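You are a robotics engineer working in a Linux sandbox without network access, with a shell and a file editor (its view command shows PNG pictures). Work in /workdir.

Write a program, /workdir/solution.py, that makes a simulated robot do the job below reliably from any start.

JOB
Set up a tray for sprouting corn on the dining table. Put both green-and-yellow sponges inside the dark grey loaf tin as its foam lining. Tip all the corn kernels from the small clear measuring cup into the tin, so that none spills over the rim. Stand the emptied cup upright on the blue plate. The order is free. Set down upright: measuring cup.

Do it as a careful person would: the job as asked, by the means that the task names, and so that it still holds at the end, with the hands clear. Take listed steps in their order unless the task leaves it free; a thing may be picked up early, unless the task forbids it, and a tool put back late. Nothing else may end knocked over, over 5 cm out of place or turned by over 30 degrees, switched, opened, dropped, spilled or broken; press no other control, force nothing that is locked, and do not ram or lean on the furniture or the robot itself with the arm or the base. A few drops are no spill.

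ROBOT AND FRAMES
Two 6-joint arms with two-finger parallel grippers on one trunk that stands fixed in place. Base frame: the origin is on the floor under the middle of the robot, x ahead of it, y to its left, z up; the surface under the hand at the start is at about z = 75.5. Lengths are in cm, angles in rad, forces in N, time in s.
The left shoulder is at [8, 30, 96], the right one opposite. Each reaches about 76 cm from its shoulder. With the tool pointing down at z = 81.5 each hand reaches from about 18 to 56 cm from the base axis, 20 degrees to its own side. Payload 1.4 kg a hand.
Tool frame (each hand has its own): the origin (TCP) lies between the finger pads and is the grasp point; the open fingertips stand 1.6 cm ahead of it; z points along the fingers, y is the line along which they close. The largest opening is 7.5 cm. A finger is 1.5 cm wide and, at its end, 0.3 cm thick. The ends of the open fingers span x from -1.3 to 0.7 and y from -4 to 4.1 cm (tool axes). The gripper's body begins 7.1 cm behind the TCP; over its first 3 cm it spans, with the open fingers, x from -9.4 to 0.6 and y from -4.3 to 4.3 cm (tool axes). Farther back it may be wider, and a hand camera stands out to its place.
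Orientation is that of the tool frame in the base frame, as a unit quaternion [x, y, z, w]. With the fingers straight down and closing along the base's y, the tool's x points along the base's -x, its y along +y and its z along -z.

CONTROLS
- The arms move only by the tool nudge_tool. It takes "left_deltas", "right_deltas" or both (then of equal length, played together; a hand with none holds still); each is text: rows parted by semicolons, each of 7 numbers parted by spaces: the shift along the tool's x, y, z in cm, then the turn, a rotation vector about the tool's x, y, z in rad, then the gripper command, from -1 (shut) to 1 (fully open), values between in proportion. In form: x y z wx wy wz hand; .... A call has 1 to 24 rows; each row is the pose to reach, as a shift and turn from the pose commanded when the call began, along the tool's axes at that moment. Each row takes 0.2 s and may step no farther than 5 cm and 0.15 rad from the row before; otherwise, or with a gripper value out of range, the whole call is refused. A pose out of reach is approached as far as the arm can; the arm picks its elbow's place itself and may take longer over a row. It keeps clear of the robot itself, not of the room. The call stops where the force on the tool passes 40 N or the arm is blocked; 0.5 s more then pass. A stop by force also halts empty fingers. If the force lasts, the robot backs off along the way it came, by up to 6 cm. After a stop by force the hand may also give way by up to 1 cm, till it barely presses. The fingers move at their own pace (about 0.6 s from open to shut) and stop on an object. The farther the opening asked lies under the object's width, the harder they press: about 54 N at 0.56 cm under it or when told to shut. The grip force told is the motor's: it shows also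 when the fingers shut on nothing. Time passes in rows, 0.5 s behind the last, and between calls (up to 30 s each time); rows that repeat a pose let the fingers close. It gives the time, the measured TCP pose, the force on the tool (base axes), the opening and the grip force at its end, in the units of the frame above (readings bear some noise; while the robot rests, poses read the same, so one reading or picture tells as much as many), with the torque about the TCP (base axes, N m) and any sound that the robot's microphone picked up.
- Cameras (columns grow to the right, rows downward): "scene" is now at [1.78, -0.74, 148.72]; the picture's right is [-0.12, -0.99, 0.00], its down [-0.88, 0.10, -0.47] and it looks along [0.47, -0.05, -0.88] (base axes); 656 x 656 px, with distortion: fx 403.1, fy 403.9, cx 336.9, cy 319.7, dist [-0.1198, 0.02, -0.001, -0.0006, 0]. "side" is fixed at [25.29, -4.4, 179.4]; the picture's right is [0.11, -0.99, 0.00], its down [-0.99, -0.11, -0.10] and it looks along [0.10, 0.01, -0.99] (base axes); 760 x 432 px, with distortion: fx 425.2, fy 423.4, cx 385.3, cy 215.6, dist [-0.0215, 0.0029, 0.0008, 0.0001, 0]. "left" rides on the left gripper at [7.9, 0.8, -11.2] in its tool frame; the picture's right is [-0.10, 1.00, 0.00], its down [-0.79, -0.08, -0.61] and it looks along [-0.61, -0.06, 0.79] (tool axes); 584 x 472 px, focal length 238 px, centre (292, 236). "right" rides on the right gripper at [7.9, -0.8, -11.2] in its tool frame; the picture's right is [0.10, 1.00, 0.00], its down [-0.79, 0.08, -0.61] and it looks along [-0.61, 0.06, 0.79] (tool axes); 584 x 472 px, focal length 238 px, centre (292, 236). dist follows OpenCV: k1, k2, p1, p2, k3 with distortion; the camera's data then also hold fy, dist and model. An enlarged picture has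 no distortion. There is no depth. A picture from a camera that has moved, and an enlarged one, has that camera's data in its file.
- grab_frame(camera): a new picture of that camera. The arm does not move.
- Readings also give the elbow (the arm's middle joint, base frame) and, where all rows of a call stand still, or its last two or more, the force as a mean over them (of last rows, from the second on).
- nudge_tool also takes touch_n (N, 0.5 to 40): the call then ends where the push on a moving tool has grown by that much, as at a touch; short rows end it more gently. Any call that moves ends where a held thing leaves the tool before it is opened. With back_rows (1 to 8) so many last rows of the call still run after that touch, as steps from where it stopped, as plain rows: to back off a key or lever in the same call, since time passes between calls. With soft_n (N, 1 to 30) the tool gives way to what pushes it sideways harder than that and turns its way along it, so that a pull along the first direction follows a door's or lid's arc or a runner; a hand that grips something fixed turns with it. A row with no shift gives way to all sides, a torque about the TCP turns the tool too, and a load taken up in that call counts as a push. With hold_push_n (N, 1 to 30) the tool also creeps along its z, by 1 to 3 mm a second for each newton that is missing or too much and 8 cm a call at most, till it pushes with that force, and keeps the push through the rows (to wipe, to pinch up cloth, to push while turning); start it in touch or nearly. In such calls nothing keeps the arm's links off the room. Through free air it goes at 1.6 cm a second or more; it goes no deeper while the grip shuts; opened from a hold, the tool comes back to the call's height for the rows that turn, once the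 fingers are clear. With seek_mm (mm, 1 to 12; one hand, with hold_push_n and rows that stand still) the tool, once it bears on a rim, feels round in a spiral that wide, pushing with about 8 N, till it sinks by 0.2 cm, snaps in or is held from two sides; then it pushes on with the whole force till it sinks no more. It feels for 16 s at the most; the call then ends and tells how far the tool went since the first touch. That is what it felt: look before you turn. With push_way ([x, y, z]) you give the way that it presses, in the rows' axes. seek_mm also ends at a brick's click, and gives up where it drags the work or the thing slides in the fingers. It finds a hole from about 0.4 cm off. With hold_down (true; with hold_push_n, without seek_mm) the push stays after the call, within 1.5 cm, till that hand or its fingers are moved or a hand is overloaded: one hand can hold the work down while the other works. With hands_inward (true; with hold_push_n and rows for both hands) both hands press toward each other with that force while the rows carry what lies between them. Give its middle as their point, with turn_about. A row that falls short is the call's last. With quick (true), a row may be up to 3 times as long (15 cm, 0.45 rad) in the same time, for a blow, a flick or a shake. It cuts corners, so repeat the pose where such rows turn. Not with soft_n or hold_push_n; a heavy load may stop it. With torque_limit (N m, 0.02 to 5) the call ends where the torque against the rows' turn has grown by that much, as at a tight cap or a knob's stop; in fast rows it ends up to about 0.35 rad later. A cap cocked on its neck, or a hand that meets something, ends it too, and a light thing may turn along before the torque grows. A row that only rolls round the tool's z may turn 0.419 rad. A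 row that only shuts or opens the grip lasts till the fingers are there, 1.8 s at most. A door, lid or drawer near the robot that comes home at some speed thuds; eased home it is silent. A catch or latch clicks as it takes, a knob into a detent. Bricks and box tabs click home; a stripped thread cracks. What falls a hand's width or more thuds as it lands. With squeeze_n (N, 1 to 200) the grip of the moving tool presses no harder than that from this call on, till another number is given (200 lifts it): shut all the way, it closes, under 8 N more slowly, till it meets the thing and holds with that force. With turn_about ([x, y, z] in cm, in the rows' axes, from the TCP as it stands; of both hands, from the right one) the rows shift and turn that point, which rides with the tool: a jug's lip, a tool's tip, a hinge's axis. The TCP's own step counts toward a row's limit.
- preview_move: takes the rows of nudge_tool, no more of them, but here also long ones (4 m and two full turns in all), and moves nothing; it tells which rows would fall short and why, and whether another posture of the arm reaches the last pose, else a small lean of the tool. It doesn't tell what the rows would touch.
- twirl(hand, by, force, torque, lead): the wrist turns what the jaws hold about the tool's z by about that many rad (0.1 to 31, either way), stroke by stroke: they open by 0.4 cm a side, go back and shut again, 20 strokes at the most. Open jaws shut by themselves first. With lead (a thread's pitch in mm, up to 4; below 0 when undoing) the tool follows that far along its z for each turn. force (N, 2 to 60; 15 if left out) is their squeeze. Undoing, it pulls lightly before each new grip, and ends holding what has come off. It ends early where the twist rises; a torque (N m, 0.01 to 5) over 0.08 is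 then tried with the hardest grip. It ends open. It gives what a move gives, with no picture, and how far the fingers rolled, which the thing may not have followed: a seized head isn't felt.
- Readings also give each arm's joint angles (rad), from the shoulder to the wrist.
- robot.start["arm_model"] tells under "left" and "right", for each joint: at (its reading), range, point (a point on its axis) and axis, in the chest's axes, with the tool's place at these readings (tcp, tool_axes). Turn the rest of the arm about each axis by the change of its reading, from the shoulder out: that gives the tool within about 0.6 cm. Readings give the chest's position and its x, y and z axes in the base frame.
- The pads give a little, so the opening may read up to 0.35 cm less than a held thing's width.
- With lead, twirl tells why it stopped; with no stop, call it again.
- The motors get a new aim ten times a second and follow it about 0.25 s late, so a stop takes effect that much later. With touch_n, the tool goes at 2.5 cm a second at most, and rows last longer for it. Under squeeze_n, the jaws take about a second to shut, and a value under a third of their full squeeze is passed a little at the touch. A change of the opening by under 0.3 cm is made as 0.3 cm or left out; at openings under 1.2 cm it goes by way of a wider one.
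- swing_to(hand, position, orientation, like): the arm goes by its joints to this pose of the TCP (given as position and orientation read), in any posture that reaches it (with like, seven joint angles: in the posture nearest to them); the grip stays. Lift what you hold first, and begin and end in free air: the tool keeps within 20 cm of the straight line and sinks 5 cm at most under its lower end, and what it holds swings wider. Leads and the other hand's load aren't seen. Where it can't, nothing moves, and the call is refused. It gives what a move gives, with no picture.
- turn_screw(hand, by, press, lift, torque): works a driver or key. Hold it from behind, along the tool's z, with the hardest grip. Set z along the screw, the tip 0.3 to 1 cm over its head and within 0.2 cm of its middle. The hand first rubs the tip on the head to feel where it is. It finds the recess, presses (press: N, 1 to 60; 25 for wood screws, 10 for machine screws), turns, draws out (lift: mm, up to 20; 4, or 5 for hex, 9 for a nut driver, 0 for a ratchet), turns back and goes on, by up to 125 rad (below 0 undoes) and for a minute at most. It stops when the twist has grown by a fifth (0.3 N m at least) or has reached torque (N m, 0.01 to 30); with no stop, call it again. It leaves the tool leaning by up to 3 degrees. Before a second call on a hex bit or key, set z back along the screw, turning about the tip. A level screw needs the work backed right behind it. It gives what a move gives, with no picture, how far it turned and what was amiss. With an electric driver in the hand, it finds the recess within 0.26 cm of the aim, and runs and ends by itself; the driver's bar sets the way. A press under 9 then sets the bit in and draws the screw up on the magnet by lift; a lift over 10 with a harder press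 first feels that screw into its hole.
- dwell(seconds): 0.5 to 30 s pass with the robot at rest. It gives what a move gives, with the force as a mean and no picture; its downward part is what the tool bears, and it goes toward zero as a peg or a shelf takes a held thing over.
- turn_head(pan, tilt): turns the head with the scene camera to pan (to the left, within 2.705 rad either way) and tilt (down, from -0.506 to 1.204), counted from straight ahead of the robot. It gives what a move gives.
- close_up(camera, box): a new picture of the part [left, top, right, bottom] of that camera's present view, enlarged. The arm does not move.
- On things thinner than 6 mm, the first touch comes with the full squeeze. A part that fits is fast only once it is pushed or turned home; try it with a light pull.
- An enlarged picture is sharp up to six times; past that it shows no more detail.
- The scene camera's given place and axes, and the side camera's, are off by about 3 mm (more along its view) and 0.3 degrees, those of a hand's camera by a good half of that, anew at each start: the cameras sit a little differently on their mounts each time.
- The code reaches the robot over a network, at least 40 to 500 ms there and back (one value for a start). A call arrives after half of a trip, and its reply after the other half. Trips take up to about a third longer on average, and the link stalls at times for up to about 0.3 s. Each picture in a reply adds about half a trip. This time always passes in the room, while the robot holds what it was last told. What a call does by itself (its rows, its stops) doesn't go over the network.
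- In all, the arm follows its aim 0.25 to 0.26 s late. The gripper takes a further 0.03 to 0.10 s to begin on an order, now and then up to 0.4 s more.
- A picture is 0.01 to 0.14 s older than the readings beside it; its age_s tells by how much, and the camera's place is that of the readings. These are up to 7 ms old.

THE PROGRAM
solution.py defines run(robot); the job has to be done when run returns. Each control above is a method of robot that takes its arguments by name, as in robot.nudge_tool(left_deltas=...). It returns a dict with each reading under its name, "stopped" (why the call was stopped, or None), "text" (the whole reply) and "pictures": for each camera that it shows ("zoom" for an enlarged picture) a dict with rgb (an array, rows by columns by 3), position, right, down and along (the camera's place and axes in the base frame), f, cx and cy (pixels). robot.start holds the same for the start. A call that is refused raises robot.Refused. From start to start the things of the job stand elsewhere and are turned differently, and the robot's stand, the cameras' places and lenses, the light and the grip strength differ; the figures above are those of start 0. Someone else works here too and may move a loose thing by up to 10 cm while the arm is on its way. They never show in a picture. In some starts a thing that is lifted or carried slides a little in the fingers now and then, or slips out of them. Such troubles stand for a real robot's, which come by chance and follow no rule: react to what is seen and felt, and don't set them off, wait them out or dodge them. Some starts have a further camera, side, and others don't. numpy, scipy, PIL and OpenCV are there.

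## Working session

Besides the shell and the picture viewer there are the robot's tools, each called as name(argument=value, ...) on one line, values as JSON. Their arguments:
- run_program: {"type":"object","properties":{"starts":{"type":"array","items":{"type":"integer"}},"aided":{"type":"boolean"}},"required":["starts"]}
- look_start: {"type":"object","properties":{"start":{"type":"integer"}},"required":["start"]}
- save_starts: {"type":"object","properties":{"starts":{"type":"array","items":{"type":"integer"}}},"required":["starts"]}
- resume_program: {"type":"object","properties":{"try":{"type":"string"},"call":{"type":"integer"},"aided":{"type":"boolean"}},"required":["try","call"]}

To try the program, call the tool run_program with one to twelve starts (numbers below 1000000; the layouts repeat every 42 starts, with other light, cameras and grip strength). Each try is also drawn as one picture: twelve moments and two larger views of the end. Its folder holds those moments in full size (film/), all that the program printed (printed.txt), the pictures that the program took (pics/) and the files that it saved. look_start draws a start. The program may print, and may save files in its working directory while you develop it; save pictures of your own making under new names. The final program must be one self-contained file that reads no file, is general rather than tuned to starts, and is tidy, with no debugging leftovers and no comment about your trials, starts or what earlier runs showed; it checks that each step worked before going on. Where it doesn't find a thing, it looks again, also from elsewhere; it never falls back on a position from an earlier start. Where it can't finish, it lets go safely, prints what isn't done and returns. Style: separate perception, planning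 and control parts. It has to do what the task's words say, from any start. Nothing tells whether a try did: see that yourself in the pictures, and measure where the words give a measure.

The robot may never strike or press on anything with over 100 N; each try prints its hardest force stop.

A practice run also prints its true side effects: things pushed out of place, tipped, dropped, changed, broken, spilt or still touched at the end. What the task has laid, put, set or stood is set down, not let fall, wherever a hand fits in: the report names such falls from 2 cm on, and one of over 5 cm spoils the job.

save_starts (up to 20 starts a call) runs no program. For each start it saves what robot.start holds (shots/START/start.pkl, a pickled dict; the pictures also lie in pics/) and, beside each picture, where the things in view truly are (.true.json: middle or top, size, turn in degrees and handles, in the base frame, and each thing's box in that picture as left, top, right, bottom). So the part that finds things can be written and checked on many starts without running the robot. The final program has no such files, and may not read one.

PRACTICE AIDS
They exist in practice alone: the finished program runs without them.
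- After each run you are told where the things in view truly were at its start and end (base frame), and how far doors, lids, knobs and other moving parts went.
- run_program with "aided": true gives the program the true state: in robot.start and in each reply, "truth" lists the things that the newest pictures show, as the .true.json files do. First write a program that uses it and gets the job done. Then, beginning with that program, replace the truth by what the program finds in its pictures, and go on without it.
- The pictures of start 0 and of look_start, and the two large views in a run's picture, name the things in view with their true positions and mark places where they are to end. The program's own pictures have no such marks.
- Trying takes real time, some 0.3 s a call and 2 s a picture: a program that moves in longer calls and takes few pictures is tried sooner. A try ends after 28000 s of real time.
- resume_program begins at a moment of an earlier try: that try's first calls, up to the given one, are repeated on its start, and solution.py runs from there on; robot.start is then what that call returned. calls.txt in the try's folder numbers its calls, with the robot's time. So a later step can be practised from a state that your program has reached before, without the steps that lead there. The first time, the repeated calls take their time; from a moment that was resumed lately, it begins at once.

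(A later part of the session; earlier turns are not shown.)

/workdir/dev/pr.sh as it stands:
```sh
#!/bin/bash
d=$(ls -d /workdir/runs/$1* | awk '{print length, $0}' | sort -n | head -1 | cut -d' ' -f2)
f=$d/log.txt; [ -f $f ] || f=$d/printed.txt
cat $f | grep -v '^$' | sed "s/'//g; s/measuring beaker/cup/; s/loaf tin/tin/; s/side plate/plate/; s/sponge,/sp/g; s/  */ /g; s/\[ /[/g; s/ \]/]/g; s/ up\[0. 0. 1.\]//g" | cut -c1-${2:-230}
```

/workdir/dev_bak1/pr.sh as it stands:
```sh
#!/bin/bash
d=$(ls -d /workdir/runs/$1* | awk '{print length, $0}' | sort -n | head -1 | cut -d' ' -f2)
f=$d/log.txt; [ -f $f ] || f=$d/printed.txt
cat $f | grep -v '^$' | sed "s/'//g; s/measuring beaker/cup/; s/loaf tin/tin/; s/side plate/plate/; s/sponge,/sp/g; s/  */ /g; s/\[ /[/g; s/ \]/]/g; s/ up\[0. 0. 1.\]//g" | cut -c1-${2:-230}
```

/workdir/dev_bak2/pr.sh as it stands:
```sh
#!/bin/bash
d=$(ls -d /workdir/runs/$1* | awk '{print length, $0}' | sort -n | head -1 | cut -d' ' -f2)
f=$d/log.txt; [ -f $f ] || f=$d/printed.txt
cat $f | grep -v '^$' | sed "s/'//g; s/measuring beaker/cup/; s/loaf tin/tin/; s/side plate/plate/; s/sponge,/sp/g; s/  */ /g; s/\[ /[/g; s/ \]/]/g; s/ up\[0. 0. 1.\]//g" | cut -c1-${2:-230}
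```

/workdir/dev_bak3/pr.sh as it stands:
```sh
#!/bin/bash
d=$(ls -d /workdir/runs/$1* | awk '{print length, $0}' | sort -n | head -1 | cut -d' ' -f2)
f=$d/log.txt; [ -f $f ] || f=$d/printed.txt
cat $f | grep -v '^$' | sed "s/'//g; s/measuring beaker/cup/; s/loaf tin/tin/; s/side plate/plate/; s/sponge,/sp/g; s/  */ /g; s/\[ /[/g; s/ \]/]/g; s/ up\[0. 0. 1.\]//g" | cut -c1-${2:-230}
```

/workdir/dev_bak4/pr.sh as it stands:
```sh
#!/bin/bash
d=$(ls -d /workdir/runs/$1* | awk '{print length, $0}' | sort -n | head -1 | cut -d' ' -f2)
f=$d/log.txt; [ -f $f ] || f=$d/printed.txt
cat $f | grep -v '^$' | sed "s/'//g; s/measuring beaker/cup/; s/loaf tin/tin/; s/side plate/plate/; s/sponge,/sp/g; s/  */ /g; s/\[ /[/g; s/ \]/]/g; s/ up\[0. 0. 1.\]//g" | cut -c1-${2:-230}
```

```bash
cd /workdir/dev; ls ../runs/042_start235 ../runs/042_start235/film; ./pr.sh 042_start235 260 | head -150
```

```text
../runs/042_start235:
calls.txt
film
film.png
log.pkl
log.txt
pics
printed.txt
solution.py

../runs/042_start235/film:
00_0s.png
01_19s.png
02_49s.png
03_74s.png
04_95s.png
05_118s.png
06_158s.png
07_192s.png
08_227s.png
09_266s.png
10_323s.png
11_348s.png
 shot 0 scene start [(sp [58.3, -6.2, 77.1], 78.7, 115), (tin, [57.0, -24.0, 79.0], 0, -180.0), (sp [76.1, -36.6, 77.1], 78.7, 74), (cup, [39.0, -33.8, 79.3], 0, -32.0), (plate, [31.0, -12.0, 76.6], 0, -180.0)]
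 shot 1 left start [(sp [58.3, -6.2, 77.1], 78.7, 115), (tin, [57.0, -24.0, 79.0], 0, -180.0), (sp [76.1, -36.6, 77.1], 78.7, 74), (cup, [39.0, -33.8, 79.3], 0, -32.0), (plate, [31.0, -12.0, 76.6], 0, -180.0)]
 shot 2 right start [(sp [58.3, -6.2, 77.1], 78.7, 115), (tin, [57.0, -24.0, 79.0], 0, -180.0), (sp [76.1, -36.6, 77.1], 78.7, 74), (cup, [39.0, -33.8, 79.3], 0, -32.0), (plate, [31.0, -12.0, 76.6], 0, -180.0)]
 t6.4 left n18 at[27.43 44.7 132.82] off[-0.04 0.02 -0.27] [-0.3 0.6 0.2] F[0.4 -2.5 -4.] w7.5 gf0.0 room0.64
 t11.1 right n18 at[27.57 -44.75 132.65] off[0.1 -0.07 -0.44] [0.4 0.8 0.] F[-0.4 0.3 -5.3] w7.5 gf0.2 room0.64
 shot 3 scene survey [(sp [58.3, -6.2, 77.1], 78.7, 115), (tin, [57.0, -24.0, 79.0], 0, -180.0), (sp [76.1, -36.6, 77.1], 78.7, 74), (cup, [39.0, -33.8, 79.3], 0, -32.0), (plate, [31.0, -12.0, 76.6], 0, -180.0)]
 shot 4 zoom survey 
 shot 5 zoom survey 
 shot 6 zoom survey 
 -> survey (0.9s) tin [57.05 -23.84 75.5] yaw0 | plate [30.66 -11.79 75.5] yaw-0 | cup [38.79 -33.64 75.5] yaw-0 corn True | sp [75.91 -36.45 77.1] yaw74 | sp [58.14 -6. 77.1] yaw116
== slide_sponge ([58.14 -6. 77.1] yaw116, Slide above=True from [59.36 -5.56 80.22] to [49.65 -10.3 80.22] end [49.16 -10.39 77.1] yaw116)
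 t19.0 right n1 at[27.5 -44.69 132.99] off[0.03 -0.01 -0.1] [0. 0.4 -0.1] F[-0.2 -1.2 -0.8] w0.0 gf38.7 room0.64
 t24.8 right n33 at[52.2 -9.74 118.54] off[-0.03 -0.09 0.04] [0. -0.1 -0.3] F[-3.3 -2.6 -4.1] w0.0 gf38.5 room0.39
 t27.7 right n9 at[59.44 -5.57 86.79] off[0.08 -0.01 0.57] [0.2 -0.5 -0.2] F[2.1 1.9 0.7] w0.0 gf38.6 room0.39
 shot 7 right sponge [(sp [58.3, -6.2, 77.1], 78.7, 115), (tin, [57.0, -24.0, 79.0], 0, -180.0), (sp [76.1, -36.6, 77.1], 78.7, 74), (cup, [39.0, -33.8, 79.3], 0, -32.0), (plate, [31.0, -12.0, 76.6], 0, -180.0)]
 -> sponge (0.1s) seen [58.43 -6.28 77.36] yaw115 up[-0.01 -0.02 1.] upright [58.37 -6.44 77.38] shift [0.23 -0.44 0.28] moved False
 t30.8 right n7 at[59.53 -5.89 81.98] off[0.03 0.12 0.55] [-0.1 -0.7 -0.1] F[-2.3 0.2 1.6] w0.0 gf38.6 room0.39
 shot 8 right sponge [(sp [58.3, -6.2, 77.1], 78.7, 115), (tin, [57.0, -24.0, 79.0], 0, -180.0), (sp [76.1, -36.6, 77.1], 78.7, 74), (cup, [39.0, -33.8, 79.3], 0, -32.0), (plate, [31.0, -12.0, 76.6], 0, -180.0)]
 -> sponge (0.1s) seen [58.46 -6.38 77.41] yaw115 up[-0. -0.02 1.] upright [58.45 -6.48 77.42] shift [0.31 -0.48 0.32] moved False
 t33.5 right n5 at[59.88 -5.89 80.05] off[0.24 0.29 1.36] [0. -1.3 0.] F[-1.6 -0.2 2.4] w0.0 gf38.3 room0.40
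 shot 9 right sponge [(sp [58.4, -6.1, 77.2], 79.0, -64), (tin, [57.0, -24.0, 79.0], 0, -180.0), (sp [76.1, -36.6, 77.1], 78.7, 74), (cup, [39.0, -33.8, 79.3], 0, -32.0), (plate, [31.0, -12.0, 76.6], 0, -180.0)]
 -> sponge (0.1s) seen [58.63 -6.32 77.33] yaw115 up[-0. -0.02 1.] upright [58.62 -6.38 77.35] shift [0.48 -0.37 0.25] moved False
 t38.4 right n15 at[51.39 -9.98 79.76] off[1.56 0.71 1.07] [1.2 -3.3 0.4] F[4.9 2.5 0.9] w0.0 gf38.2 room0.42
 t40.4 right n5 at[51.22 -10.19 85.38] off[-0.17 -0.21 -0.88] [-0.5 0.8 -0.2] F[-0.2 -0.5 -3.1] w0.0 gf38.6 room0.41
 t46.4 right n31 at[34.32 -38.75 131.49] off[0.22 0.09 -0.09] [-0.5 0.3 0.] F[-0.3 2.4 -3.8] w0.0 gf38.9 room0.67
 t48.7 right n7 at[27.57 -44.65 133.12] off[0.1 0.03 0.03] [-0.7 0. 0.2] F[0.9 1.3 0.6] w0.0 gf38.9 room0.64
 shot 10 scene survey [(sp [49.5, -10.7, 77.1], 78.7, 111), (tin, [57.0, -24.0, 79.0], 0, -180.0), (sp [76.1, -36.6, 77.1], 78.7, 74), (cup, [39.0, -33.8, 79.3], 0, -32.0), (plate, [31.0, -12.0, 76.6], 0, -180.0)]
 shot 11 zoom survey 
 shot 12 zoom survey 
 shot 13 zoom survey 
 -> survey (0.8s) tin [57.02 -23.84 75.5] yaw0 | plate [30.66 -11.79 75.5] yaw0 | cup [38.79 -33.64 75.5] yaw-0 corn True | sp [75.92 -36.45 77.1] yaw74 | sp [49.36 -10.54 77.1] yaw110
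== take_sponge ([49.36 -10.54 77.1] yaw110, [49.36 -10.54 78.4] yaw110 up[0.15 -0.4 -0.91])
 t54.8 right n1 at[27.54 -44.69 133.14] off[0.07 -0.01 0.05] [-0.5 -0.1 -0.1] F[1.2 1.2 -3.] w7.5 gf0.0 room0.64
 t60.7 right n26 at[50.46 -9.98 90.19] off[0.07 0.03 0.23] [0.1 -0.4 0.1] F[-8.7 -5. -2.4] w7.5 gf0.0 room0.28
 t62.0 right n2 at[49.46 -10.53 85.23] off[0.1 0.01 0.33] [-0.1 -0.3 0.] F[-0.5 0.7 -0.3] w7.5 gf0.1 room0.25
 shot 14 right sponge [(sp [49.5, -10.7, 77.1], 78.7, 111), (tin, [57.0, -24.0, 79.0], 0, -180.0), (sp [76.1, -36.6, 77.1], 78.7, 74), (cup, [39.0, -33.8, 79.3], 0, -32.0), (plate, [31.0, -12.0, 76.6], 0, -180.0)]
 -> sponge (0.1s) seen [49.39 -10.61 77.37] yaw110 up[0.02 -0.01 1.] upright [49.56 -10.68 77.37] shift [0.19 -0.13 0.27] moved False
 t65.0 right n6 at[49.61 -10.6 81.72] off[0.15 0.09 0.57] [-0. -0.8 -0.1] F[-5.5 -2.9 1.5] w7.5 gf0.1 room0.33
 shot 15 right sponge [(sp [49.5, -10.7, 77.1], 78.7, 111), (tin, [57.0, -24.0, 79.0], 0, -180.0), (sp [76.1, -36.6, 77.1], 78.7, 74), (cup, [39.0, -33.8, 79.3], 0, -32.0), (plate, [31.0, -12.0, 76.6], 0, -180.0)]
 -> sponge (0.1s) seen [49.43 -10.62 77.27] yaw110 up[0.02 -0.01 1.] upright [49.52 -10.65 77.27] shift [0.15 -0.11 0.17] moved False
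 t67.6 right n4 at[49.43 -10.69 79.72] off[0.06 0.05 0.52] [-0.3 -0.5 -0.2] F[-2.4 -0.6 0.7] w7.5 gf0.0 room0.35
 shot 16 right sponge [(sp [49.5, -10.7, 77.1], 78.7, 111), (tin, [57.0, -24.0, 79.0], 0, -180.0), (sp [76.1, -36.6, 77.1], 78.7, 74), (cup, [39.0, -33.8, 79.3], 0, -32.0), (plate, [31.0, -12.0, 76.6], 0, -180.0)]
 -> sponge (0.1s) seen [49.44 -10.71 77.17] yaw110 up[0.02 -0. 1.] upright [49.48 -10.72 77.17] shift [0.12 -0.17 0.07] moved False
 t69.9 right n3 at[49.48 -10.69 78.35] off[0.06 0.08 0.4] [0. -0.4 0.] F[0.8 0.5 1.6] w7.5 gf0.1 room0.35
 shot 17 right sponge [(sp [49.5, -10.7, 77.1], 78.7, 111), (tin, [57.0, -24.0, 79.0], 0, -180.0), (sp [76.1, -36.6, 77.1], 78.7, 74), (cup, [39.0, -33.8, 79.3], 0, -32.0), (plate, [31.0, -12.0, 76.6], 0, -180.0)]
 -> sponge (0.1s) seen [49.45 -10.71 77.11] yaw110 up[0.01 -0. 1.] upright [49.47 -10.71 77.11] shift [0.11 -0.17 0.01] moved False
 t72.0 right n1 at[49.48 -10.7 78.35] off[0.06 0.07 0.4] [0. -0.4 0.] F[0.5 0. 2.6] w5.07 gf4.0 room0.35
 t74.2 right n6 at[49.31 -10.76 87.43] off[-0.17 -0.06 -0.92] [-0.5 0.9 0.] F[-0.8 0.3 -1.7] w5.07 gf3.4 room0.09
 shot 18 right held_sponge [(sp [49.4, -10.8, 85.9], 87.7, 111), (tin, [57.0, -24.0, 79.0], 0, -180.0), (sp [76.1, -36.6, 77.1], 78.7, 74), (cup, [39.0, -33.8, 79.3], 0, -32.0), (plate, [31.0, -12.0, 76.6], 0, -180.0)]
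 fits [(1.0, 0.21), (0.94, 0.21)]
 -> held_sponge (0.1s) [0.55 0. 1.21] yaw-0 up[-0.41 -0. -0.91]
== lay_sponge ([0.55 0. 1.21] yaw-0 up[-0.41 -0. -0.91])
 t81.8 right n38 at[48.68 -20.34 95.84] off[-0.11 0.05 -0.48] [-0.6 0.6 -0.2] F[9.1 2.1 2.5] w5.07 gf4.3 room0.28
 t85.7 right n14 at[51.85 -23.86 89.89] off[-0.07 -0. 0.26] [-0.3 -0.4 -0.] F[-4.9 -0.3 -0.1] w5.07 gf4.5 room0.27
 shot 19 right held_sponge [(sp [51.8, -23.5, 88.4], 90.2, 93), (tin, [57.0, -24.0, 79.0], 0, -180.0), (sp [76.1, -36.6, 77.1], 78.7, 74), (cup, [39.0, -33.8, 79.3], 0, -32.0), (plate, [31.0, -12.0, 76.6], 0, -180.0)]
 fits [(1.0, 0.21), (0.76, 0.21)]
 -> held_sponge (0.1s) [0.43 0. 1.35] yaw-0 up[-0.4 -0. -0.92]
 shot 20 scene tin [(sp [51.8, -23.5, 88.4], 90.2, 93), (tin, [57.0, -24.0, 79.0], 0, -180.0), (sp [76.1, -36.6, 77.1], 78.7, 74), (cup, [39.0, -33.8, 79.3], 0, -32.0), (plate, [31.0, -12.0, 76.6], 0, -180.0)]
 fits [(0.96, 0.66), (0.94, 0.66)]
 shot 21 right tin [(sp [51.8, -23.5, 88.4], 90.2, 93), (tin, [57.0, -24.0, 79.0], 0, -180.0), (sp [76.1, -36.6, 77.1], 78.7, 74), (cup, [39.0, -33.8, 79.3], 0, -32.0), (plate, [31.0, -12.0, 76.6], 0, -180.0)]
 -> tin (0.5s) seen [56.95 -23.83 75.76] yaw-0 up[0.01 -0.02 1.] upright [57.1 -24.18 75.81] shift [0.08 -0.34 0.31] moved False
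 t90.0 right n4 at[52.05 -24.24 88.02] off[-0.02 0.06 0.45] [-0.5 -0.6 -0.] F[-5.3 1. 0.5] w5.07 gf4.2 room0.31
 shot 22 right held_sponge [(sp [52.0, -23.9, 86.6], 88.3, 91), (tin, [57.0, -24.0, 79.0], 0, -180.0), (sp [76.1, -36.6, 77.1], 78.7, 74), (cup, [39.0, -33.8, 79.3], 0, -32.0), (plate, [31.0, -12.0, 76.6], 0, -180.0)]
 fits [(1.0, 0.21), (0.82, 0.21)]
 -> held_sponge (0.1s) [0.39 0. 1.35] yaw-0 up[-0.4 -0. -0.92]
 shot 23 scene tin [(sp [52.0, -23.9, 86.5], 88.3, 91), (tin, [57.0, -24.0, 79.0], 0, -180.0), (sp [76.1, -36.6, 77.1], 78.7, 74), (cup, [39.0, -33.8, 79.3], 0, -32.0), (plate, [31.0, -12.0, 76.6], 0, -180.0)]
 fits [(0.96, 0.56), (0.94, 0.59)]
 shot 24 right tin [(sp [52.0, -23.9, 86.5], 88.3, 91), (tin, [57.0, -24.0, 79.0], 0, -180.0), (sp [76.1, -36.6, 77.1], 78.7, 74), (cup, [39.0, -33.8, 79.3], 0, -32.0), (plate, [31.0, -12.0, 76.6], 0, -180.0)]
 -> tin (0.2s) seen [56.96 -23.84 75.78] yaw-0 up[0.01 -0.03 1.] upright [57.11 -24.21 75.83] shift [0.09 -0.37 0.33] moved False
 t94.0 right n4 at[52.03 -24.38 86.41] off[0.01 0.05 0.34] [-0.4 -0.4 -0.2] F[-7.2 1.4 -0.8] w5.07 gf4.0 room0.35
 shot 25 right held_sponge [(sp [52.0, -24.0, 84.9], 86.7, -89), (tin, [57.0, -24.0, 79.0], 0, -180.0), (sp [76.1, -36.6, 77.1], 78.7, 74), (cup, [39.0, -33.8, 79.3], 0, -32.0), (plate, [31.0, -12.0, 76.6], 0, -180.0)]
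 fits [(1.0, 0.21), (0.79, 0.21)]
 -> held_sponge (0.1s) [0.41 -0. 1.36] yaw-0 up[-0.4 0. -0.92]
 shot 26 scene tin [(sp [52.0, -24.0, 84.9], 86.7, -89), (tin, [57.0, -24.0, 79.0], 0, -180.0), (sp [76.1, -36.6, 77.1], 78.7, 74), (cup, [39.0, -33.8, 79.3], 0, -32.0), (plate, [31.0, -12.0, 76.6], 0, -180.0)]
 fits [(0.98, 0.51), (0.98, 0.53)]
 shot 27 right tin [(sp [52.0, -24.0, 84.9], 86.7, -89), (tin, [57.0, -24.0, 79.0], 0, -180.0), (sp [76.1, -36.6, 77.1], 78.7, 74), (cup, [39.0, -33.8, 79.3], 0, -32.0), (plate, [31.0, -12.0, 76.6], 0, -180.0)]
 -> tin (0.2s) seen [56.94 -23.85 75.75] yaw-1 up[0.01 -0.03 1.] upright [57.07 -24.21 75.8] shift [0.05 -0.37 0.3] moved False
 t98.2 right n5 at[52.13 -24.38 83.3] off[0.17 0.01 0.58] [-0.4 -0.3 -0.3] F[-0.7 0. 0.9] w5.07 gf3.7 room0.47
 t100.5 right n6 at[52.04 -24.4 79.76] off[0.25 -0.05 0.63] [-0.4 -0.6 -0.] F[0.6 1.2 1.] w5.07 gf4.0 room0.55
== release_sponge ([0.41 -0. 1.36] yaw-0 up[-0.4 0. -0.92])
 t101.8 right n2 at[52.03 -24.4 79.76] off[0.24 -0.05 0.63] [-0.4 -0.6 -0.] F[0.2 -0.2 1.9] w5.07 gf4.4 room0.55
 t103.2 right n1 at[51.96 -24.35 79.54] off[0.17 -0. 0.41] [-0.4 -0.6 0.] F[0.9 0.2 1.6] w6.97 gf0.0 room0.55
 t105.0 right n4 at[51.64 -24.36 80.49] off[-0.32 -0.01 -0.85] [-0.1 0.9 -0.] F[1. -0.1 -1.4] w6.97 gf0.0 room0.53
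 t106.3 right n1 at[51.65 -24.33 80.48] off[-0.31 0.02 -0.86] [-0.2 0.8 0.1] F[1. 0.7 -2.2] w7.47 gf0.1 room0.53
 t109.0 right n8 at[51.46 -24.32 86.63] off[-0.19 0.01 -0.85] [-0. 1. -0.1] F[-1.5 -0.4 -2.7] w7.47 gf0.0 room0.31
 shot 28 right sponge_in_hand [(sp [51.8, -24.0, 78.1], 79.8, 90), (tin, [57.0, -24.0, 79.0], 0, -180.0), (sp [76.1, -36.6, 77.1], 78.7, 74), (cup, [39.0, -33.8, 79.3], 0, -32.0), (plate, [31.0, -12.0, 76.6], 0, -180.0)]
 -> sponge_in_hand (0.0s) False
 t115.4 right n28 at[30.88 -42.19 131.89] off[0.06 0.27 -0.08] [-0.3 0.4 0.7] F[1.8 1. 1.8] w7.47 gf0.0 room0.62
 t117.4 right n4 at[27.6 -44.56 132.96] off[0.13 0.12 -0.13] [0.1 0.6 0.4] F[-0.3 -1.5 0.8] w7.47 gf0.1 room0.64
 shot 29 scene survey [(sp [51.8, -24.0, 78.1], 79.8, 90), (tin, [57.0, -24.0, 79.0], 0, -180.0), (sp [76.1, -36.6, 77.1], 78.7, 74), (cup, [39.0, -33.8, 79.3], 0, -32.0), (plate, [31.0, -12.0, 76.6], 0, -180.0)]
 shot 30 zoom survey 
 shot 31 zoom survey 
 shot 32 zoom survey 
 -> survey (1.7s) tin [57.03 -23.84 75.5] yaw0 | plate [30.66 -11.79 75.5] yaw0 | cup [38.79 -33.64 75.5] yaw-0 corn True | sp [75.92 -36.45 77.1] yaw74 | sp [51.94 -24.07 77.66] yaw90 up[-0.12 0. 0.99]
== slide_sponge ([75.92 -36.45 77.1] yaw74, Slide above=False from [72.34 -40.83 77.97] to [72.27 -30.49 77.97] end [78.35 -30.73 77.1] yaw9)
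 t125.4 right n1 at[27.41 -44.57 133.05] off[-0.06 0.11 -0.04] [0.1 0.2 0.] F[-0.3 0.8 -1.3] w0.0 gf43.4 room0.64
 t131.2 right n31 at[69.05 -41.88 102.57] off[-0.35 -0.03 0.34] [-0.1 0.1 -0.2] F[0.8 -0.5 -0.1] w0.0 gf43.6 room0.45
 t133.5 right n7 at[71.77 -42.92 83.26] off[-0.03 -0.16 0.79] [-0.3 -0.5 -0.2] F[2. -1.5 0.7] w0.0 gf43.5 room0.24
 shot 33 right sponge [(sp [51.8, -24.0, 78.1], 79.8, 90), (tin, [57.0, -24.0, 79.0], 0, -180.0), (sp [76.1, -36.6, 77.1], 78.7, 74), (cup, [39.0, -33.8, 79.3], 0, -32.0), (plate, [31.0, -12.0, 76.6], 0, -180.0)]
 -> sponge (0.2s) seen [75.97 -36.39 77.6] yaw74 up[-0. -0.01 1.] upright [75.95 -36.43 77.54] shift [0.03 0.02 0.44] moved False
 t136.5 right n6 at[71.84 -42.87 80.68] off[-0.01 -0.3 0.56] [-0.5 -0.3 -0.3] F[-7.8 2.8 0.7] w0.0 gf43.9 room0.23
 shot 34 right sponge [(sp [51.8, -24.0, 78.1], 79.8, 90), (tin, [57.0, -24.0, 79.0], 0, -180.0), (sp [76.1, -36.6, 77.1], 78.7, 74), (cup, [39.0, -33.8, 79.3], 0, -32.0), (plate, [31.0, -12.0, 76.6], 0, -180.0)]
 -> sponge (0.1s) seen [75.98 -36.45 77.54] yaw74 up[-0. -0.01 1.] upright [75.97 -36.47 77.49] shift [0.05 -0.02 0.39] moved False
 t139.5 right n6 at[71.82 -42.75 78.71] off[0. -0.3 0.92] [-0.6 -0.2 -0.2] F[-2.6 0.9 2.] w0.0 gf44.1 room0.24
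 shot 35 right sponge [(sp [51.8, -24.0, 78.1], 79.8, 90), (tin, [57.0, -24.0, 79.0], 0, -180.0), (sp [76.1, -36.6, 77.1], 78.7, 74), (cup, [39.0, -33.8, 79.3], 0, -32.0), (plate, [31.0, -12.0, 76.6], 0, -180.0)]
 -> sponge (0.1s) seen [75.96 -36.45 77.49] yaw74 up[-0.01 -0.01 1.] upright [75.95 -36.46 77.43] shift [0.03 -0.01 0.33] moved False
 t143.2 right n10 at[71.25 -38.28 77.13] off[0.04 -0.25 -0.25] [-0.6 -0.3 0.] F[10.8 -4.4 -3.1] w0.0 gf44.2 room0.58
 t146.3 right n10 at[72.2 -30.32 78.73] off[-0.12 -0.1 0.19] [-0.1 -0.2 0.3] F[-6.9 0.2 -0.1] w0.0 gf43.7 room0.47
 t147.9 right n3 at[71.48 -31.14 77.89] off[-0.22 0.27 -0.84] [0.1 1. -0.4] F[12.1 -2.2 -4.3] w0.0 gf44.0 room0.50
 t149.7 right n4 at[71.12 -31.02 82.96] off[-0.36 0.12 -1.43] [0.1 1. -0.1] F[2. -0.4 -2.9] w0.0 gf44.4 room0.49
 t155.4 right n29 at[34.04 -40.03 133.01] off[0.15 0.19 0.38] [-0.2 -0.7 0.3] F[1. -0.6 2.2] w0.0 gf44.2 room0.68
 t157.5 right n5 at[27.53 -44.56 133.29] off[0.06 0.12 0.2] [0. -0.5 0.] F[-0.4 -1.6 3.7] w0.0 gf44.0 room0.64
 shot 36 scene survey [(sp [51.8, -24.0, 78.1], 79.8, 90), (tin, [57.0, -24.0, 79.0], 0, -180.0), (sp [78.1, -32.2, 77.1], 78.7, 176), (cup, [39.0, -33.8, 79.3], 0, -32.0), (plate, [31.0, -12.0, 76.6], 0, -180.0)]
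 shot 37 zoom survey 
 shot 38 zoom survey 
 shot 39 zoom survey 
 -> survey (1.1s) tin [57.08 -23.85 75.5] yaw0 | plate [30.66 -11.79 75.5] yaw0 | cup [38.8 -33.65 75.5] yaw-0 corn True | sp [51.9 -24.06 77.7] yaw90 up[-0.11 0.02 0.99] | sp [77.95 -32.08 77.1] yaw-4
== slide_sponge ([77.95 -32.08 77.1] yaw-4, Slide above=True from [75.95 -31.3 79.72] to [67.83 -38.42 79.72] end [70.43 -38.67 77.1] yaw-4)
 t168.0 right n30 at[73.23 -31.13 100.15] off[-0.49 -0.08 0.17] [-0.3 0.3 -0.1] F[-11. 0.4 -1.6] w0.0 gf44.4 room0.33
 t170.2 right n6 at[75.76 -31.45 86.22] off[-0.19 -0.15 0.5] [-0.2 0. -0.] F[-11.9 0.8 0.4] w0.0 gf43.5 room0.18
 shot 40 right sponge [(sp [51.8, -24.0, 78.1], 79.8, 90), (tin, [57.0, -24.0, 79.0], 0, -180.0), (sp [78.1, -32.2, 77.1], 78.7, 176), (cup, [39.0, -33.8, 79.3], 0, -32.0), (plate, [31.0, -12.0, 76.6], 0, -180.0)]
 -> sponge (0.1s) seen [78.04 -31.82 77.5] yaw-4 up[0.01 -0.04 1.] upright [78.08 -32.17 77.53] shift [0.13 -0.09 0.43] moved False
 t173.9 right n10 at[76.11 -31.24 81.63] off[-0.14 -0. 0.51] [-0.5 0.2 0.] F[-5.2 1.6 1.1] w0.0 gf43.7 room0.20
 shot 41 right sponge [(sp [51.8, -24.0, 78.1], 79.8, 90), (tin, [57.0, -24.0, 79.0], 0, -180.0), (sp [78.1, -32.2, 77.1], 78.7, 176), (cup, [39.0, -33.8, 79.3], 0, -32.0), (plate, [31.0, -12.0, 76.6], 0, -180.0)]
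 -> sponge (0.1s) seen [78.04 -32.17 77.34] yaw-4 up[0. -0.05 1.] upright [78.06 -32.37 77.39] shift [0.1 -0.29 0.29] moved False
 t177.1 right n7 at[76.57 -31.4 79.83] off[0.39 0.16 1.65] [-0.5 -1.5 0.4] F[-5.9 1.5 3.2] w0.0 gf44.4 room0.22
 shot 42 right sponge [(sp [51.8, -24.0, 78.1], 79.8, 90), (tin, [57.0, -24.0, 79.0], 0, -180.0), (sp [78.2, -32.2, 77.1], 78.8, -5), (cup, [39.0, -33.8, 79.3], 0, -32.0), (plate, [31.0, -12.0, 76.6], 0, -180.0)]
 -> sponge (0.5s) seen [78.15 -32.3 77.28] yaw-5 up[0.01 -0.05 1.] upright [78.18 -32.42 77.34] shift [0.22 -0.34 0.24] moved False
 t182.5 right n16 at[69.01 -37.71 79.64] off[1.1 0.77 1.44] [0.3 -3.5 0.7] F[7.5 -1. -2.3] w0.0 gf43.7 room0.74
 t184.4 right n5 at[68.72 -37.54 84.79] off[-0.29 0.17 -1.35] [0.3 1.1 0.1] F[0.2 0.1 -3.1] w0.0 gf44.0 room0.73
 t190.2 right n26 at[29.67 -43.52 132.84] off[0.15 0.19 0.01] [0.3 -0.1 0.5] F[1.7 2. -2.7] w0.0 gf43.6 room0.65
 t191.7 right n2 at[27.5 -44.5 133.11] off[0.03 0.18 0.02] [0.2 -0.3 0.3] F[2.5 1.6 -1.1] w0.0 gf43.8 room0.64
 shot 43 scene survey [(sp [51.8, -24.0, 78.1], 79.8, 90), (tin, [57.0, -24.0, 79.0], 0, -180.0), (sp [70.5, -38.5, 77.1], 78.7, -6), (cup, [39.0, -33.8, 79.3], 0, -32.0), (plate, [31.0, -12.0, 76.6], 0, -180.0)]
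 shot 44 zoom survey 
 shot 45 zoom survey 
 shot 46 zoom survey 
 -> survey (1.2s) tin [57.04 -23.88 75.5] yaw0 | plate [30.65 -11.79 75.5] yaw-0 | cup [38.78 -33.64 75.5] yaw-0 corn True | sp [70.34 -38.3 77.1] yaw-6 | sp [51.89 -24.06 77.71] yaw89 up[-0.12 0.02 0.99]
== take_sponge ([70.34 -38.3 77.1] yaw-6, [67.36 -38. 78.31] yaw174 up[0.64 -0.06 -0.77])
 t197.7 right n1 at[27.41 -44.64 133.06] off[-0.06 0.04 -0.03] [0.1 -0.1 -0.2] F[0.2 0.4 0.8] w7.5 gf0.1 room0.64
 t202.3 right n18 at[67.15 -38.11 85.36] off[-0.21 -0.11 0.55] [-0.1 0.1 -0.2] F[-13.4 2.1 -0.7] w7.5 gf0.0 room0.56
 shot 47 right sponge [(sp [51.8, -24.0, 78.1], 79.8, 90), (tin, [57.0, -24.0, 79.0], 0, -180.0), (sp [70.5, -38.5, 77.1], 78.7, -6), (cup, [39.0, -33.8, 79.3], 0, -32.0), (plate, [31.0, -12.0, 76.6], 0, -180.0)]
 -> sponge (0.2s) seen [70.48 -38.28 77.18] yaw-6 up[0.01 -0.01 1.] upright [70.55 -38.4 77.22] shift [0.21 -0.1 0.12] moved False
 t205.3 right n6 at[67.7 -38.07 81.21] off[-0.07 -0.1 0.53] [-0.4 -0.2 -0.1] F[-9.8 1.1 1.5] w7.5 gf0.0 room0.57
 shot 48 right sponge [(sp [51.8, -24.0, 78.1], 79.8, 90), (tin, [57.0, -24.0, 79.0], 0, -180.0), (sp [70.5, -38.5, 77.1], 78.7, -6), (cup, [39.0, -33.8, 79.3], 0, -32.0), (plate, [31.0, -12.0, 76.6], 0, -180.0)]
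 -> sponge (0.2s) seen [70.51 -38.42 77.03] yaw-6 up[0. -0.02 1.] upright [70.52 -38.48 77.04] shift [0.18 -0.18 -0.06] moved False
 t207.9 right n4 at[67.72 -38.12 79.79] off[0.11 -0.06 0.87] [-0.5 -0.5 0.] F[-2. 0.2 1.9] w7.5 gf0.0 room0.64
 shot 49 right sponge [(sp [51.8, -24.0, 78.1], 79.8, 90), (tin, [57.0, -24.0, 79.0], 0, -180.0), (sp [70.5, -38.5, 77.1], 78.7, -6), (cup, [39.0, -33.8, 79.3], 0, -32.0), (plate, [31.0, -12.0, 76.6], 0, -180.0)]
 -> sponge (0.2s) seen [70.57 -38.48 77.] yaw-6 up[-0.01 -0.02 1.] upright [70.55 -38.53 76.99] shift [0.21 -0.22 -0.11] moved False
 t210.7 right n4 at[67.49 -38.14 77.96] off[0.03 -0.01 0.63] [-0.7 -0.5 0.2] F[1.8 0.1 1.6] w7.5 gf0.1 room0.70
 shot 50 right sponge [(sp [51.8, -24.0, 78.1], 79.8, 90), (tin, [57.0, -24.0, 79.0], 0, -180.0), (sp [70.5, -38.5, 77.1], 78.7, -6), (cup, [39.0, -33.8, 79.3], 0, -32.0), (plate, [31.0, -12.0, 76.6], 0, -180.0)]
```

View /workdir/runs/042_start235/film.png

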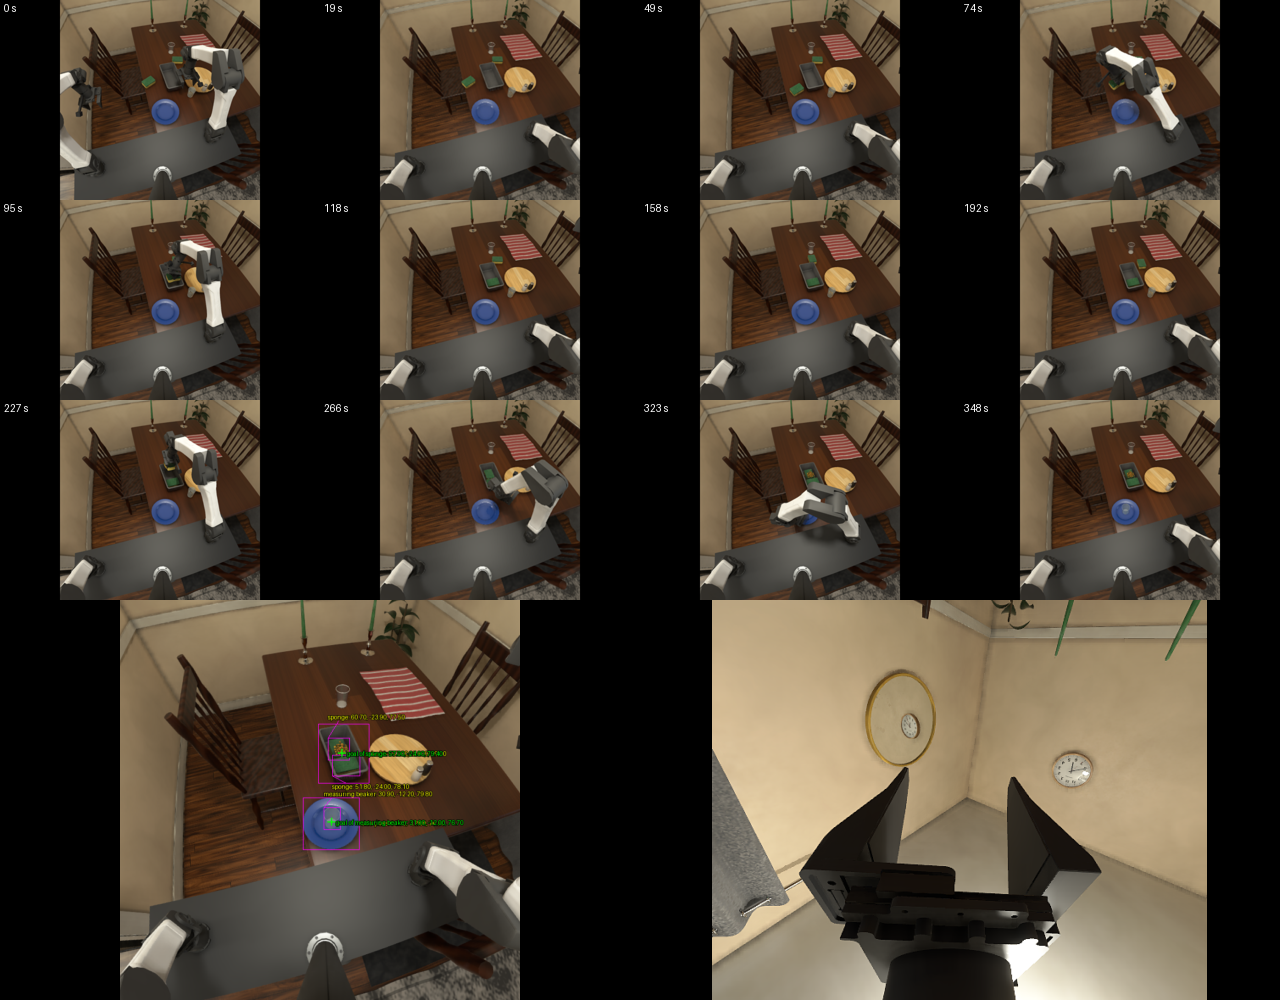

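```bash
cd /workdir/dev; ./pr.sh 042_start235 170 | tail -n +150 | grep -v "^ shot\| fits" | cut -c1-150
```

```text
 -> sponge (0.2s) seen [70.47 -38.61 77.] yaw-7 up[-0.01 -0.02 1.] upright [70.46 -38.63 76.97] shift [0.12 -0.33 -0.13] moved False
 t213.0 right n1 at[67.49 -38.13 77.94] off[0.03 0. 0.61] [-0.6 -0.4 0.2] F[-5.7 0.3 1.5] w5.07 gf4.4 room0.70
 t215.4 right n7 at[67.12 -38.1 86.57] off[-0.37 0.03 -1.37] [0.2 1.1 0.] F[-2.2 1.2 -2.1] w5.07 gf4.3 room0.39
 -> held_sponge (0.1s) [-2.03 -0. 2.97] yaw-180 up[-0.64 -0. -0.77]
== lay_sponge ([-2.03 -0. 2.97] yaw-180 up[-0.64 -0. -0.77])
 t221.0 right n17 at[58.45 -24.01 91.42] off[-0.04 -0.13 0.37] [0.1 -0.4 -0.2] F[-10.1 -2. -2.] w5.07 gf4.1 room0.52
 -> held_sponge (0.1s) [-2.04 -0. 3.] yaw-180 up[-0.64 -0. -0.77]
 -> tin (0.5s) seen [57.01 -23.71 75.65] yaw0 up[0. -0. 1.] upright [57.04 -23.77 75.64] shift [-0. 0.11 0.14] moved False
 t225.3 right n4 at[58.49 -23.84 89.65] off[-0.01 -0.2 0.6] [0.1 -0.6 -0.1] F[7.1 0.6 2.5] w5.07 gf4.1 room0.60
 -> held_sponge (0.1s) [-1.93 0. 3.03] yaw-180 up[-0.64 -0. -0.77]
 -> tin (0.2s) seen [57.03 -23.72 75.61] yaw0 up[0. -0. 1.] upright [57.04 -23.77 75.61] shift [-0. 0.11 0.11] moved False
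 t229.4 right n4 at[58.54 -23.73 88.32] off[-0.03 -0.17 0.74] [0.1 -0.7 0.1] F[0.4 -1.1 1.5] w5.07 gf4.2 room0.65
 -> held_sponge (0.1s) [-2.04 0. 3.03] yaw-180 up[-0.64 -0. -0.77]
 -> tin (0.2s) seen [57.04 -23.71 75.59] yaw0 up[-0. -0. 1.] upright [57.04 -23.74 75.59] shift [-0. 0.14 0.09] moved False
 t233.8 right n6 at[58.52 -23.64 84.59] off[0.03 -0.07 0.73] [0.2 -0.5 0.] F[-0.1 -0.5 1.6] w5.07 gf4.2 room0.78
 t236.0 right n6 at[58.42 -23.68 80.63] off[-0.01 -0.02 0.46] [0.1 -0.4 -0.1] F[1.6 -0.3 1.6] w5.07 gf4.0 room0.91
== release_sponge ([-2.04 0. 3.03] yaw-180 up[-0.64 -0. -0.77])
 t237.5 right n2 at[58.41 -23.67 80.6] off[-0.02 -0.01 0.43] [0.1 -0.4 -0.1] F[-0.2 0.9 0.5] w5.07 gf4.5 room0.91
 t238.9 right n1 at[58.49 -23.69 80.55] off[0.06 -0.03 0.38] [0.2 -0.5 -0.1] F[1.4 -0.4 1.] w6.97 gf0.1 room0.91
 t240.7 right n4 at[58.03 -23.77 81.21] off[-0.46 -0.08 -1.14] [-0.2 1.4 -0.] F[-0.1 -0.6 -1.4] w6.97 gf0.1 room0.86
 t242.0 right n1 at[58.22 -23.74 81.46] off[-0.27 -0.05 -0.89] [-0.1 0.8 -0.] F[5.6 1.2 -2.] w7.47 gf0.0 room0.86
 t244.7 right n8 at[57.93 -23.72 87.4] off[-0.29 0.02 -1.06] [-0.2 1.1 -0.] F[0.5 -0.1 -1.9] w7.47 gf0.0 room0.63
 -> sponge_in_hand (0.0s) False
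 t249.9 right n18 at[27.59 -44.65 133.35] off[0.12 0.03 0.26] [0.2 -0.3 -0.1] F[0.7 1.3 2.] w7.47 gf0.0 room0.64
 -> survey (1.5s) tin [57.05 -23.86 75.5] yaw0 | plate [30.65 -11.79 75.5] yaw0 | cup [38.79 -33.65 75.5] yaw-0 corn True | sp [60.42 -23.66 77.75] ya
== take_cup ([0.3 0. 5.3] yaw180 up[-0.67 0. -0.74], [38.79 -33.65 75.5] yaw120)
 t260.3 right n30 at[44.29 -31.32 111.58] off[-0.15 -0. 0.34] [0.4 -0.3 -0.] F[-3.7 -2.8 -3.1] w7.47 gf0.1 room0.25
 t262.5 right n6 at[38.62 -33.35 90.19] off[-0.02 0.04 0.39] [0. -0.2 0.] F[-0.6 -1.3 2.1] w7.47 gf0.1 room0.25
 -> cup (0.1s) seen [39.06 -33.93 75.5] yaw120 up[-0. -0. 1.] upright [39.06 -33.93 75.5] shift [0.27 -0.29 0.] moved False
 t265.6 right n7 at[38.96 -33.55 85.73] off[0.03 0.16 0.32] [-0. -0.9 0.] F[0.4 1.6 1.1] w7.47 gf0.1 room0.23
 -> cup (0.1s) seen [38.99 -34.08 75.46] yaw120 up[0. -0. 1.] upright [39. -34.09 75.46] shift [0.21 -0.44 -0.04] moved False
 t268.7 right n7 at[38.8 -33.91 80.79] off[-0.02 0.08 0.35] [-0. -0.5 -0.3] F[-1. 1.4 3.4] w7.47 gf0.0 room0.22
 -> cup (0.1s) seen [39.03 -34.12 75.35] yaw120 up[0. -0. 1.] upright [39.05 -34.13 75.35] shift [0.26 -0.49 -0.15] moved False
 t272.4 right n1 at[38.8 -33.92 80.68] off[-0.02 0.07 0.24] [-0. -0.5 -0.3] F[-0.7 -0.7 1.4] w4.75 gf13.9 room0.22
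 t274.6 right n6 at[38.43 -33.95 89.64] off[-0.37 -0.03 -0.54] [-0.4 1.1 0.2] F[-0.1 0.1 -2.7] w4.75 gf13.6 room0.23
== pour ([0.3 0. 5.3] yaw180 up[-0.67 0. -0.74])
 -> held_cup (0.3s) [-3.32 -0. 4.14] yaw180 up[0.67 0. -0.74]
 t279.4 right n13 at[59.32 -19.86 90.5] off[-0.09 -0.25 0.2] [0.1 -0.1 -0.4] F[-3.6 -3.6 0.5] w4.75 gf13.5 room0.17
 -> tin (0.5s) seen [57.07 -23.95 75.49] yaw0 up[0. -0.01 1.] upright [57.1 -24.07 75.52] shift [0.05 -0.21 0.02] moved False
 t285.2 right n15 at[60.14 -19.29 86.32] off[-0.41 0.05 -1.01] [-0.9 1.1 0.2] F[5.4 1. -0.8] w4.75 gf14.1 room0.60
 -> tin (0.6s) seen [57.35 -23.56 75.6] yaw-0 up[0. 0.01 1.] upright [57.39 -23.5 75.56] shift [0.34 0.36 0.06] moved False
 t290.6 right n13 at[60.62 -20.52 86.95] off[-0.32 -0.02 -1.12] [-0.8 1.4 -0.2] F[4.8 0.1 -0.9] w4.75 gf14.1 room0.64
 t294.6 right n15 at[60.46 -21.41 89.85] off[-0.2 0.12 -0.91] [-0.2 1.3 -0.2] F[6. 0.7 -2.4] w4.75 gf13.5 room0.46
 t298.6 right n15 at[60.13 -22.34 94.2] off[-0.05 0.3 0.31] [-0.4 -0.3 0.3] F[0. 0.8 2.] w4.69 gf11.7 room0.42
 t302.9 right n9 at[60.03 -22.56 93.] off[-0.01 0.25 0.32] [-0.1 -0.1 0.3] F[-0.1 0.3 2.6] w4.69 gf11.1 room0.42
 t310.7 right n28 at[59.75 -19.51 90.06] off[0.07 0.01 0.56] [0.9 -0.8 -0.7] F[3.3 1.2 1.6] w4.69 gf11.0 room0.28
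 t312.4 right n4 at[59.46 -20.1 90.11] off[-0.03 -0.04 0.13] [0.8 0.1 -0.3] F[2.4 0.4 1.3] w4.69 gf11.4 room0.17
== stand_cup ([0.3 0. 5.3] yaw180 up[-0.67 0. -0.74])
 -> held_cup (0.3s) [-3.32 -0. 4.14] yaw180 up[0.67 0. -0.74]
 t317.4 right n15 at[30.65 -11.54 90.08] off[0.18 0.01 -0.22] [-0.9 0. 0.2] F[3.4 3.6 -1.2] w4.62 gf15.3 room0.37
 -> plate (0.1s) seen [30.63 -12.28 75.39] yaw0 up[-0. 0.01 1.] upright [30.62 -12.17 75.39] shift [-0.03 -0.38 -0.11] moved False
 t321.2 right n7 at[30.41 -11.76 85.86] off[0.15 0.18 0.35] [-0.2 -0.2 0.1] F[0.3 -0.6 2.] w4.62 gf14.9 room0.55
 t322.9 right n3 at[30.32 -11.88 85.28] off[0.03 0.23 0.34] [0.5 -0.4 0.] F[0.5 -0.2 1.3] w4.62 gf15.0 room0.56
 -> plate (0.1s) seen [30.7 -12.39 75.22] yaw0 up[-0. 0.01 1.] upright [30.68 -12.3 75.22] shift [0.03 -0.52 -0.28] moved False
 t326.3 right n5 at[30.35 -12.05 82.3] off[-0.12 0.25 0.22] [0.7 -0.2 -0.1] F[-0.5 -0.2 2.] w4.62 gf14.8 room0.64
 -> plate (0.1s) seen [30.8 -12.44 75.15] yaw0 up[-0. 0.01 1.] upright [30.78 -12.38 75.15] shift [0.12 -0.59 -0.35] moved False
 t329.2 right n3 at[30.32 -12.07 81.48] off[-0.15 0.23 0.2] [0.6 -0.1 -0.1] F[0.1 0.6 2.] w4.62 gf14.6 room0.64
 t331.0 right n3 at[30.39 -12.14 81.31] off[-0.08 0.16 0.83] [0.1 -0.5 0.1] F[-0.8 -1.4 4.5] w4.62 gf15.4 room0.64
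 t332.6 right n3 at[30.64 -12.35 81.19] off[0.17 -0.05 1.51] [-1.5 -1.4 0.8] F[-2.7 -1.7 6.9] w4.62 gf15.3 room0.64
 t334.1 right n3 at[30.63 -12.33 81.29] off[0.16 -0.03 0.4] [-1.5 -1.4 0.8] F[-0.4 3. -0.3] w4.62 gf14.8 room0.64
 t335.5 right n1 at[30.43 -12.34 81.05] off[-0.04 -0.04 0.16] [-1.1 -0.6 0.5] F[-0.3 0.7 0.1] w7.5 gf0.0 room0.64
 t337.7 right n6 at[30.29 -12.37 89.65] off[-0.14 -0.03 -0.4] [-0.5 0.4 0.1] F[1.1 -1.1 -1.5] w7.5 gf0.0 room0.38
 t343.5 right n30 at[34.07 -35.36 129.5] off[0.01 0.17 -0.34] [-0.3 0.9 -0.] F[-1.1 2.1 -4.6] w7.5 gf0.1 room0.62
 t345.7 right n6 at[27.48 -44.62 132.82] off[0.01 0.06 -0.27] [0.1 0.6 -0.1] F[2.3 2.1 0.7] w7.5 gf0.1 room0.64
 -> survey (0.5s) tin [57.04 -23.86 75.5] yaw0 | plate [30.65 -11.79 75.5] yaw0 | cup [30.7 -11.93 76.1] yaw0 corn False | sp [60.41 -23.66 77.75] yaw
```

```bash
cd /workdir/runs/042_start235; ls pics | grep scene | grep png | tr '\n' ' '; python3 - <<'E'
import cv2,glob,numpy as np
fs=sorted(glob.glob('pics/*scene.png'))
tiles=[]
for f in fs:
    im=cv2.imread(f)[190:340,380:540]
    im=cv2.resize(im,(240,225),interpolation=cv2.INTER_CUBIC)
    cv2.putText(im,f[5:8],(2,14),0,0.5,(255,255,255),1)
    tiles.append(im)
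while len(tiles)%6: tiles.append(np.zeros_like(tiles[0]))
cv2.imwrite('/tmp/a.png',np.vstack([np.hstack(tiles[i:i+6]) for i in range(0,len(tiles),6)]))
E
```

```text
000_scene.png 001_scene.png 007_scene.png 028_scene.png 053_scene.png 057_scene.png 061_scene.png 076_scene.png 098_scene.png 116_scene.png 136_scene.png 140_scene.png 144_scene.png 156_scene.png 171_scene.png 174_scene.png 187_scene.png 191_scene.png 194_scene.png 205_scene.png 
```

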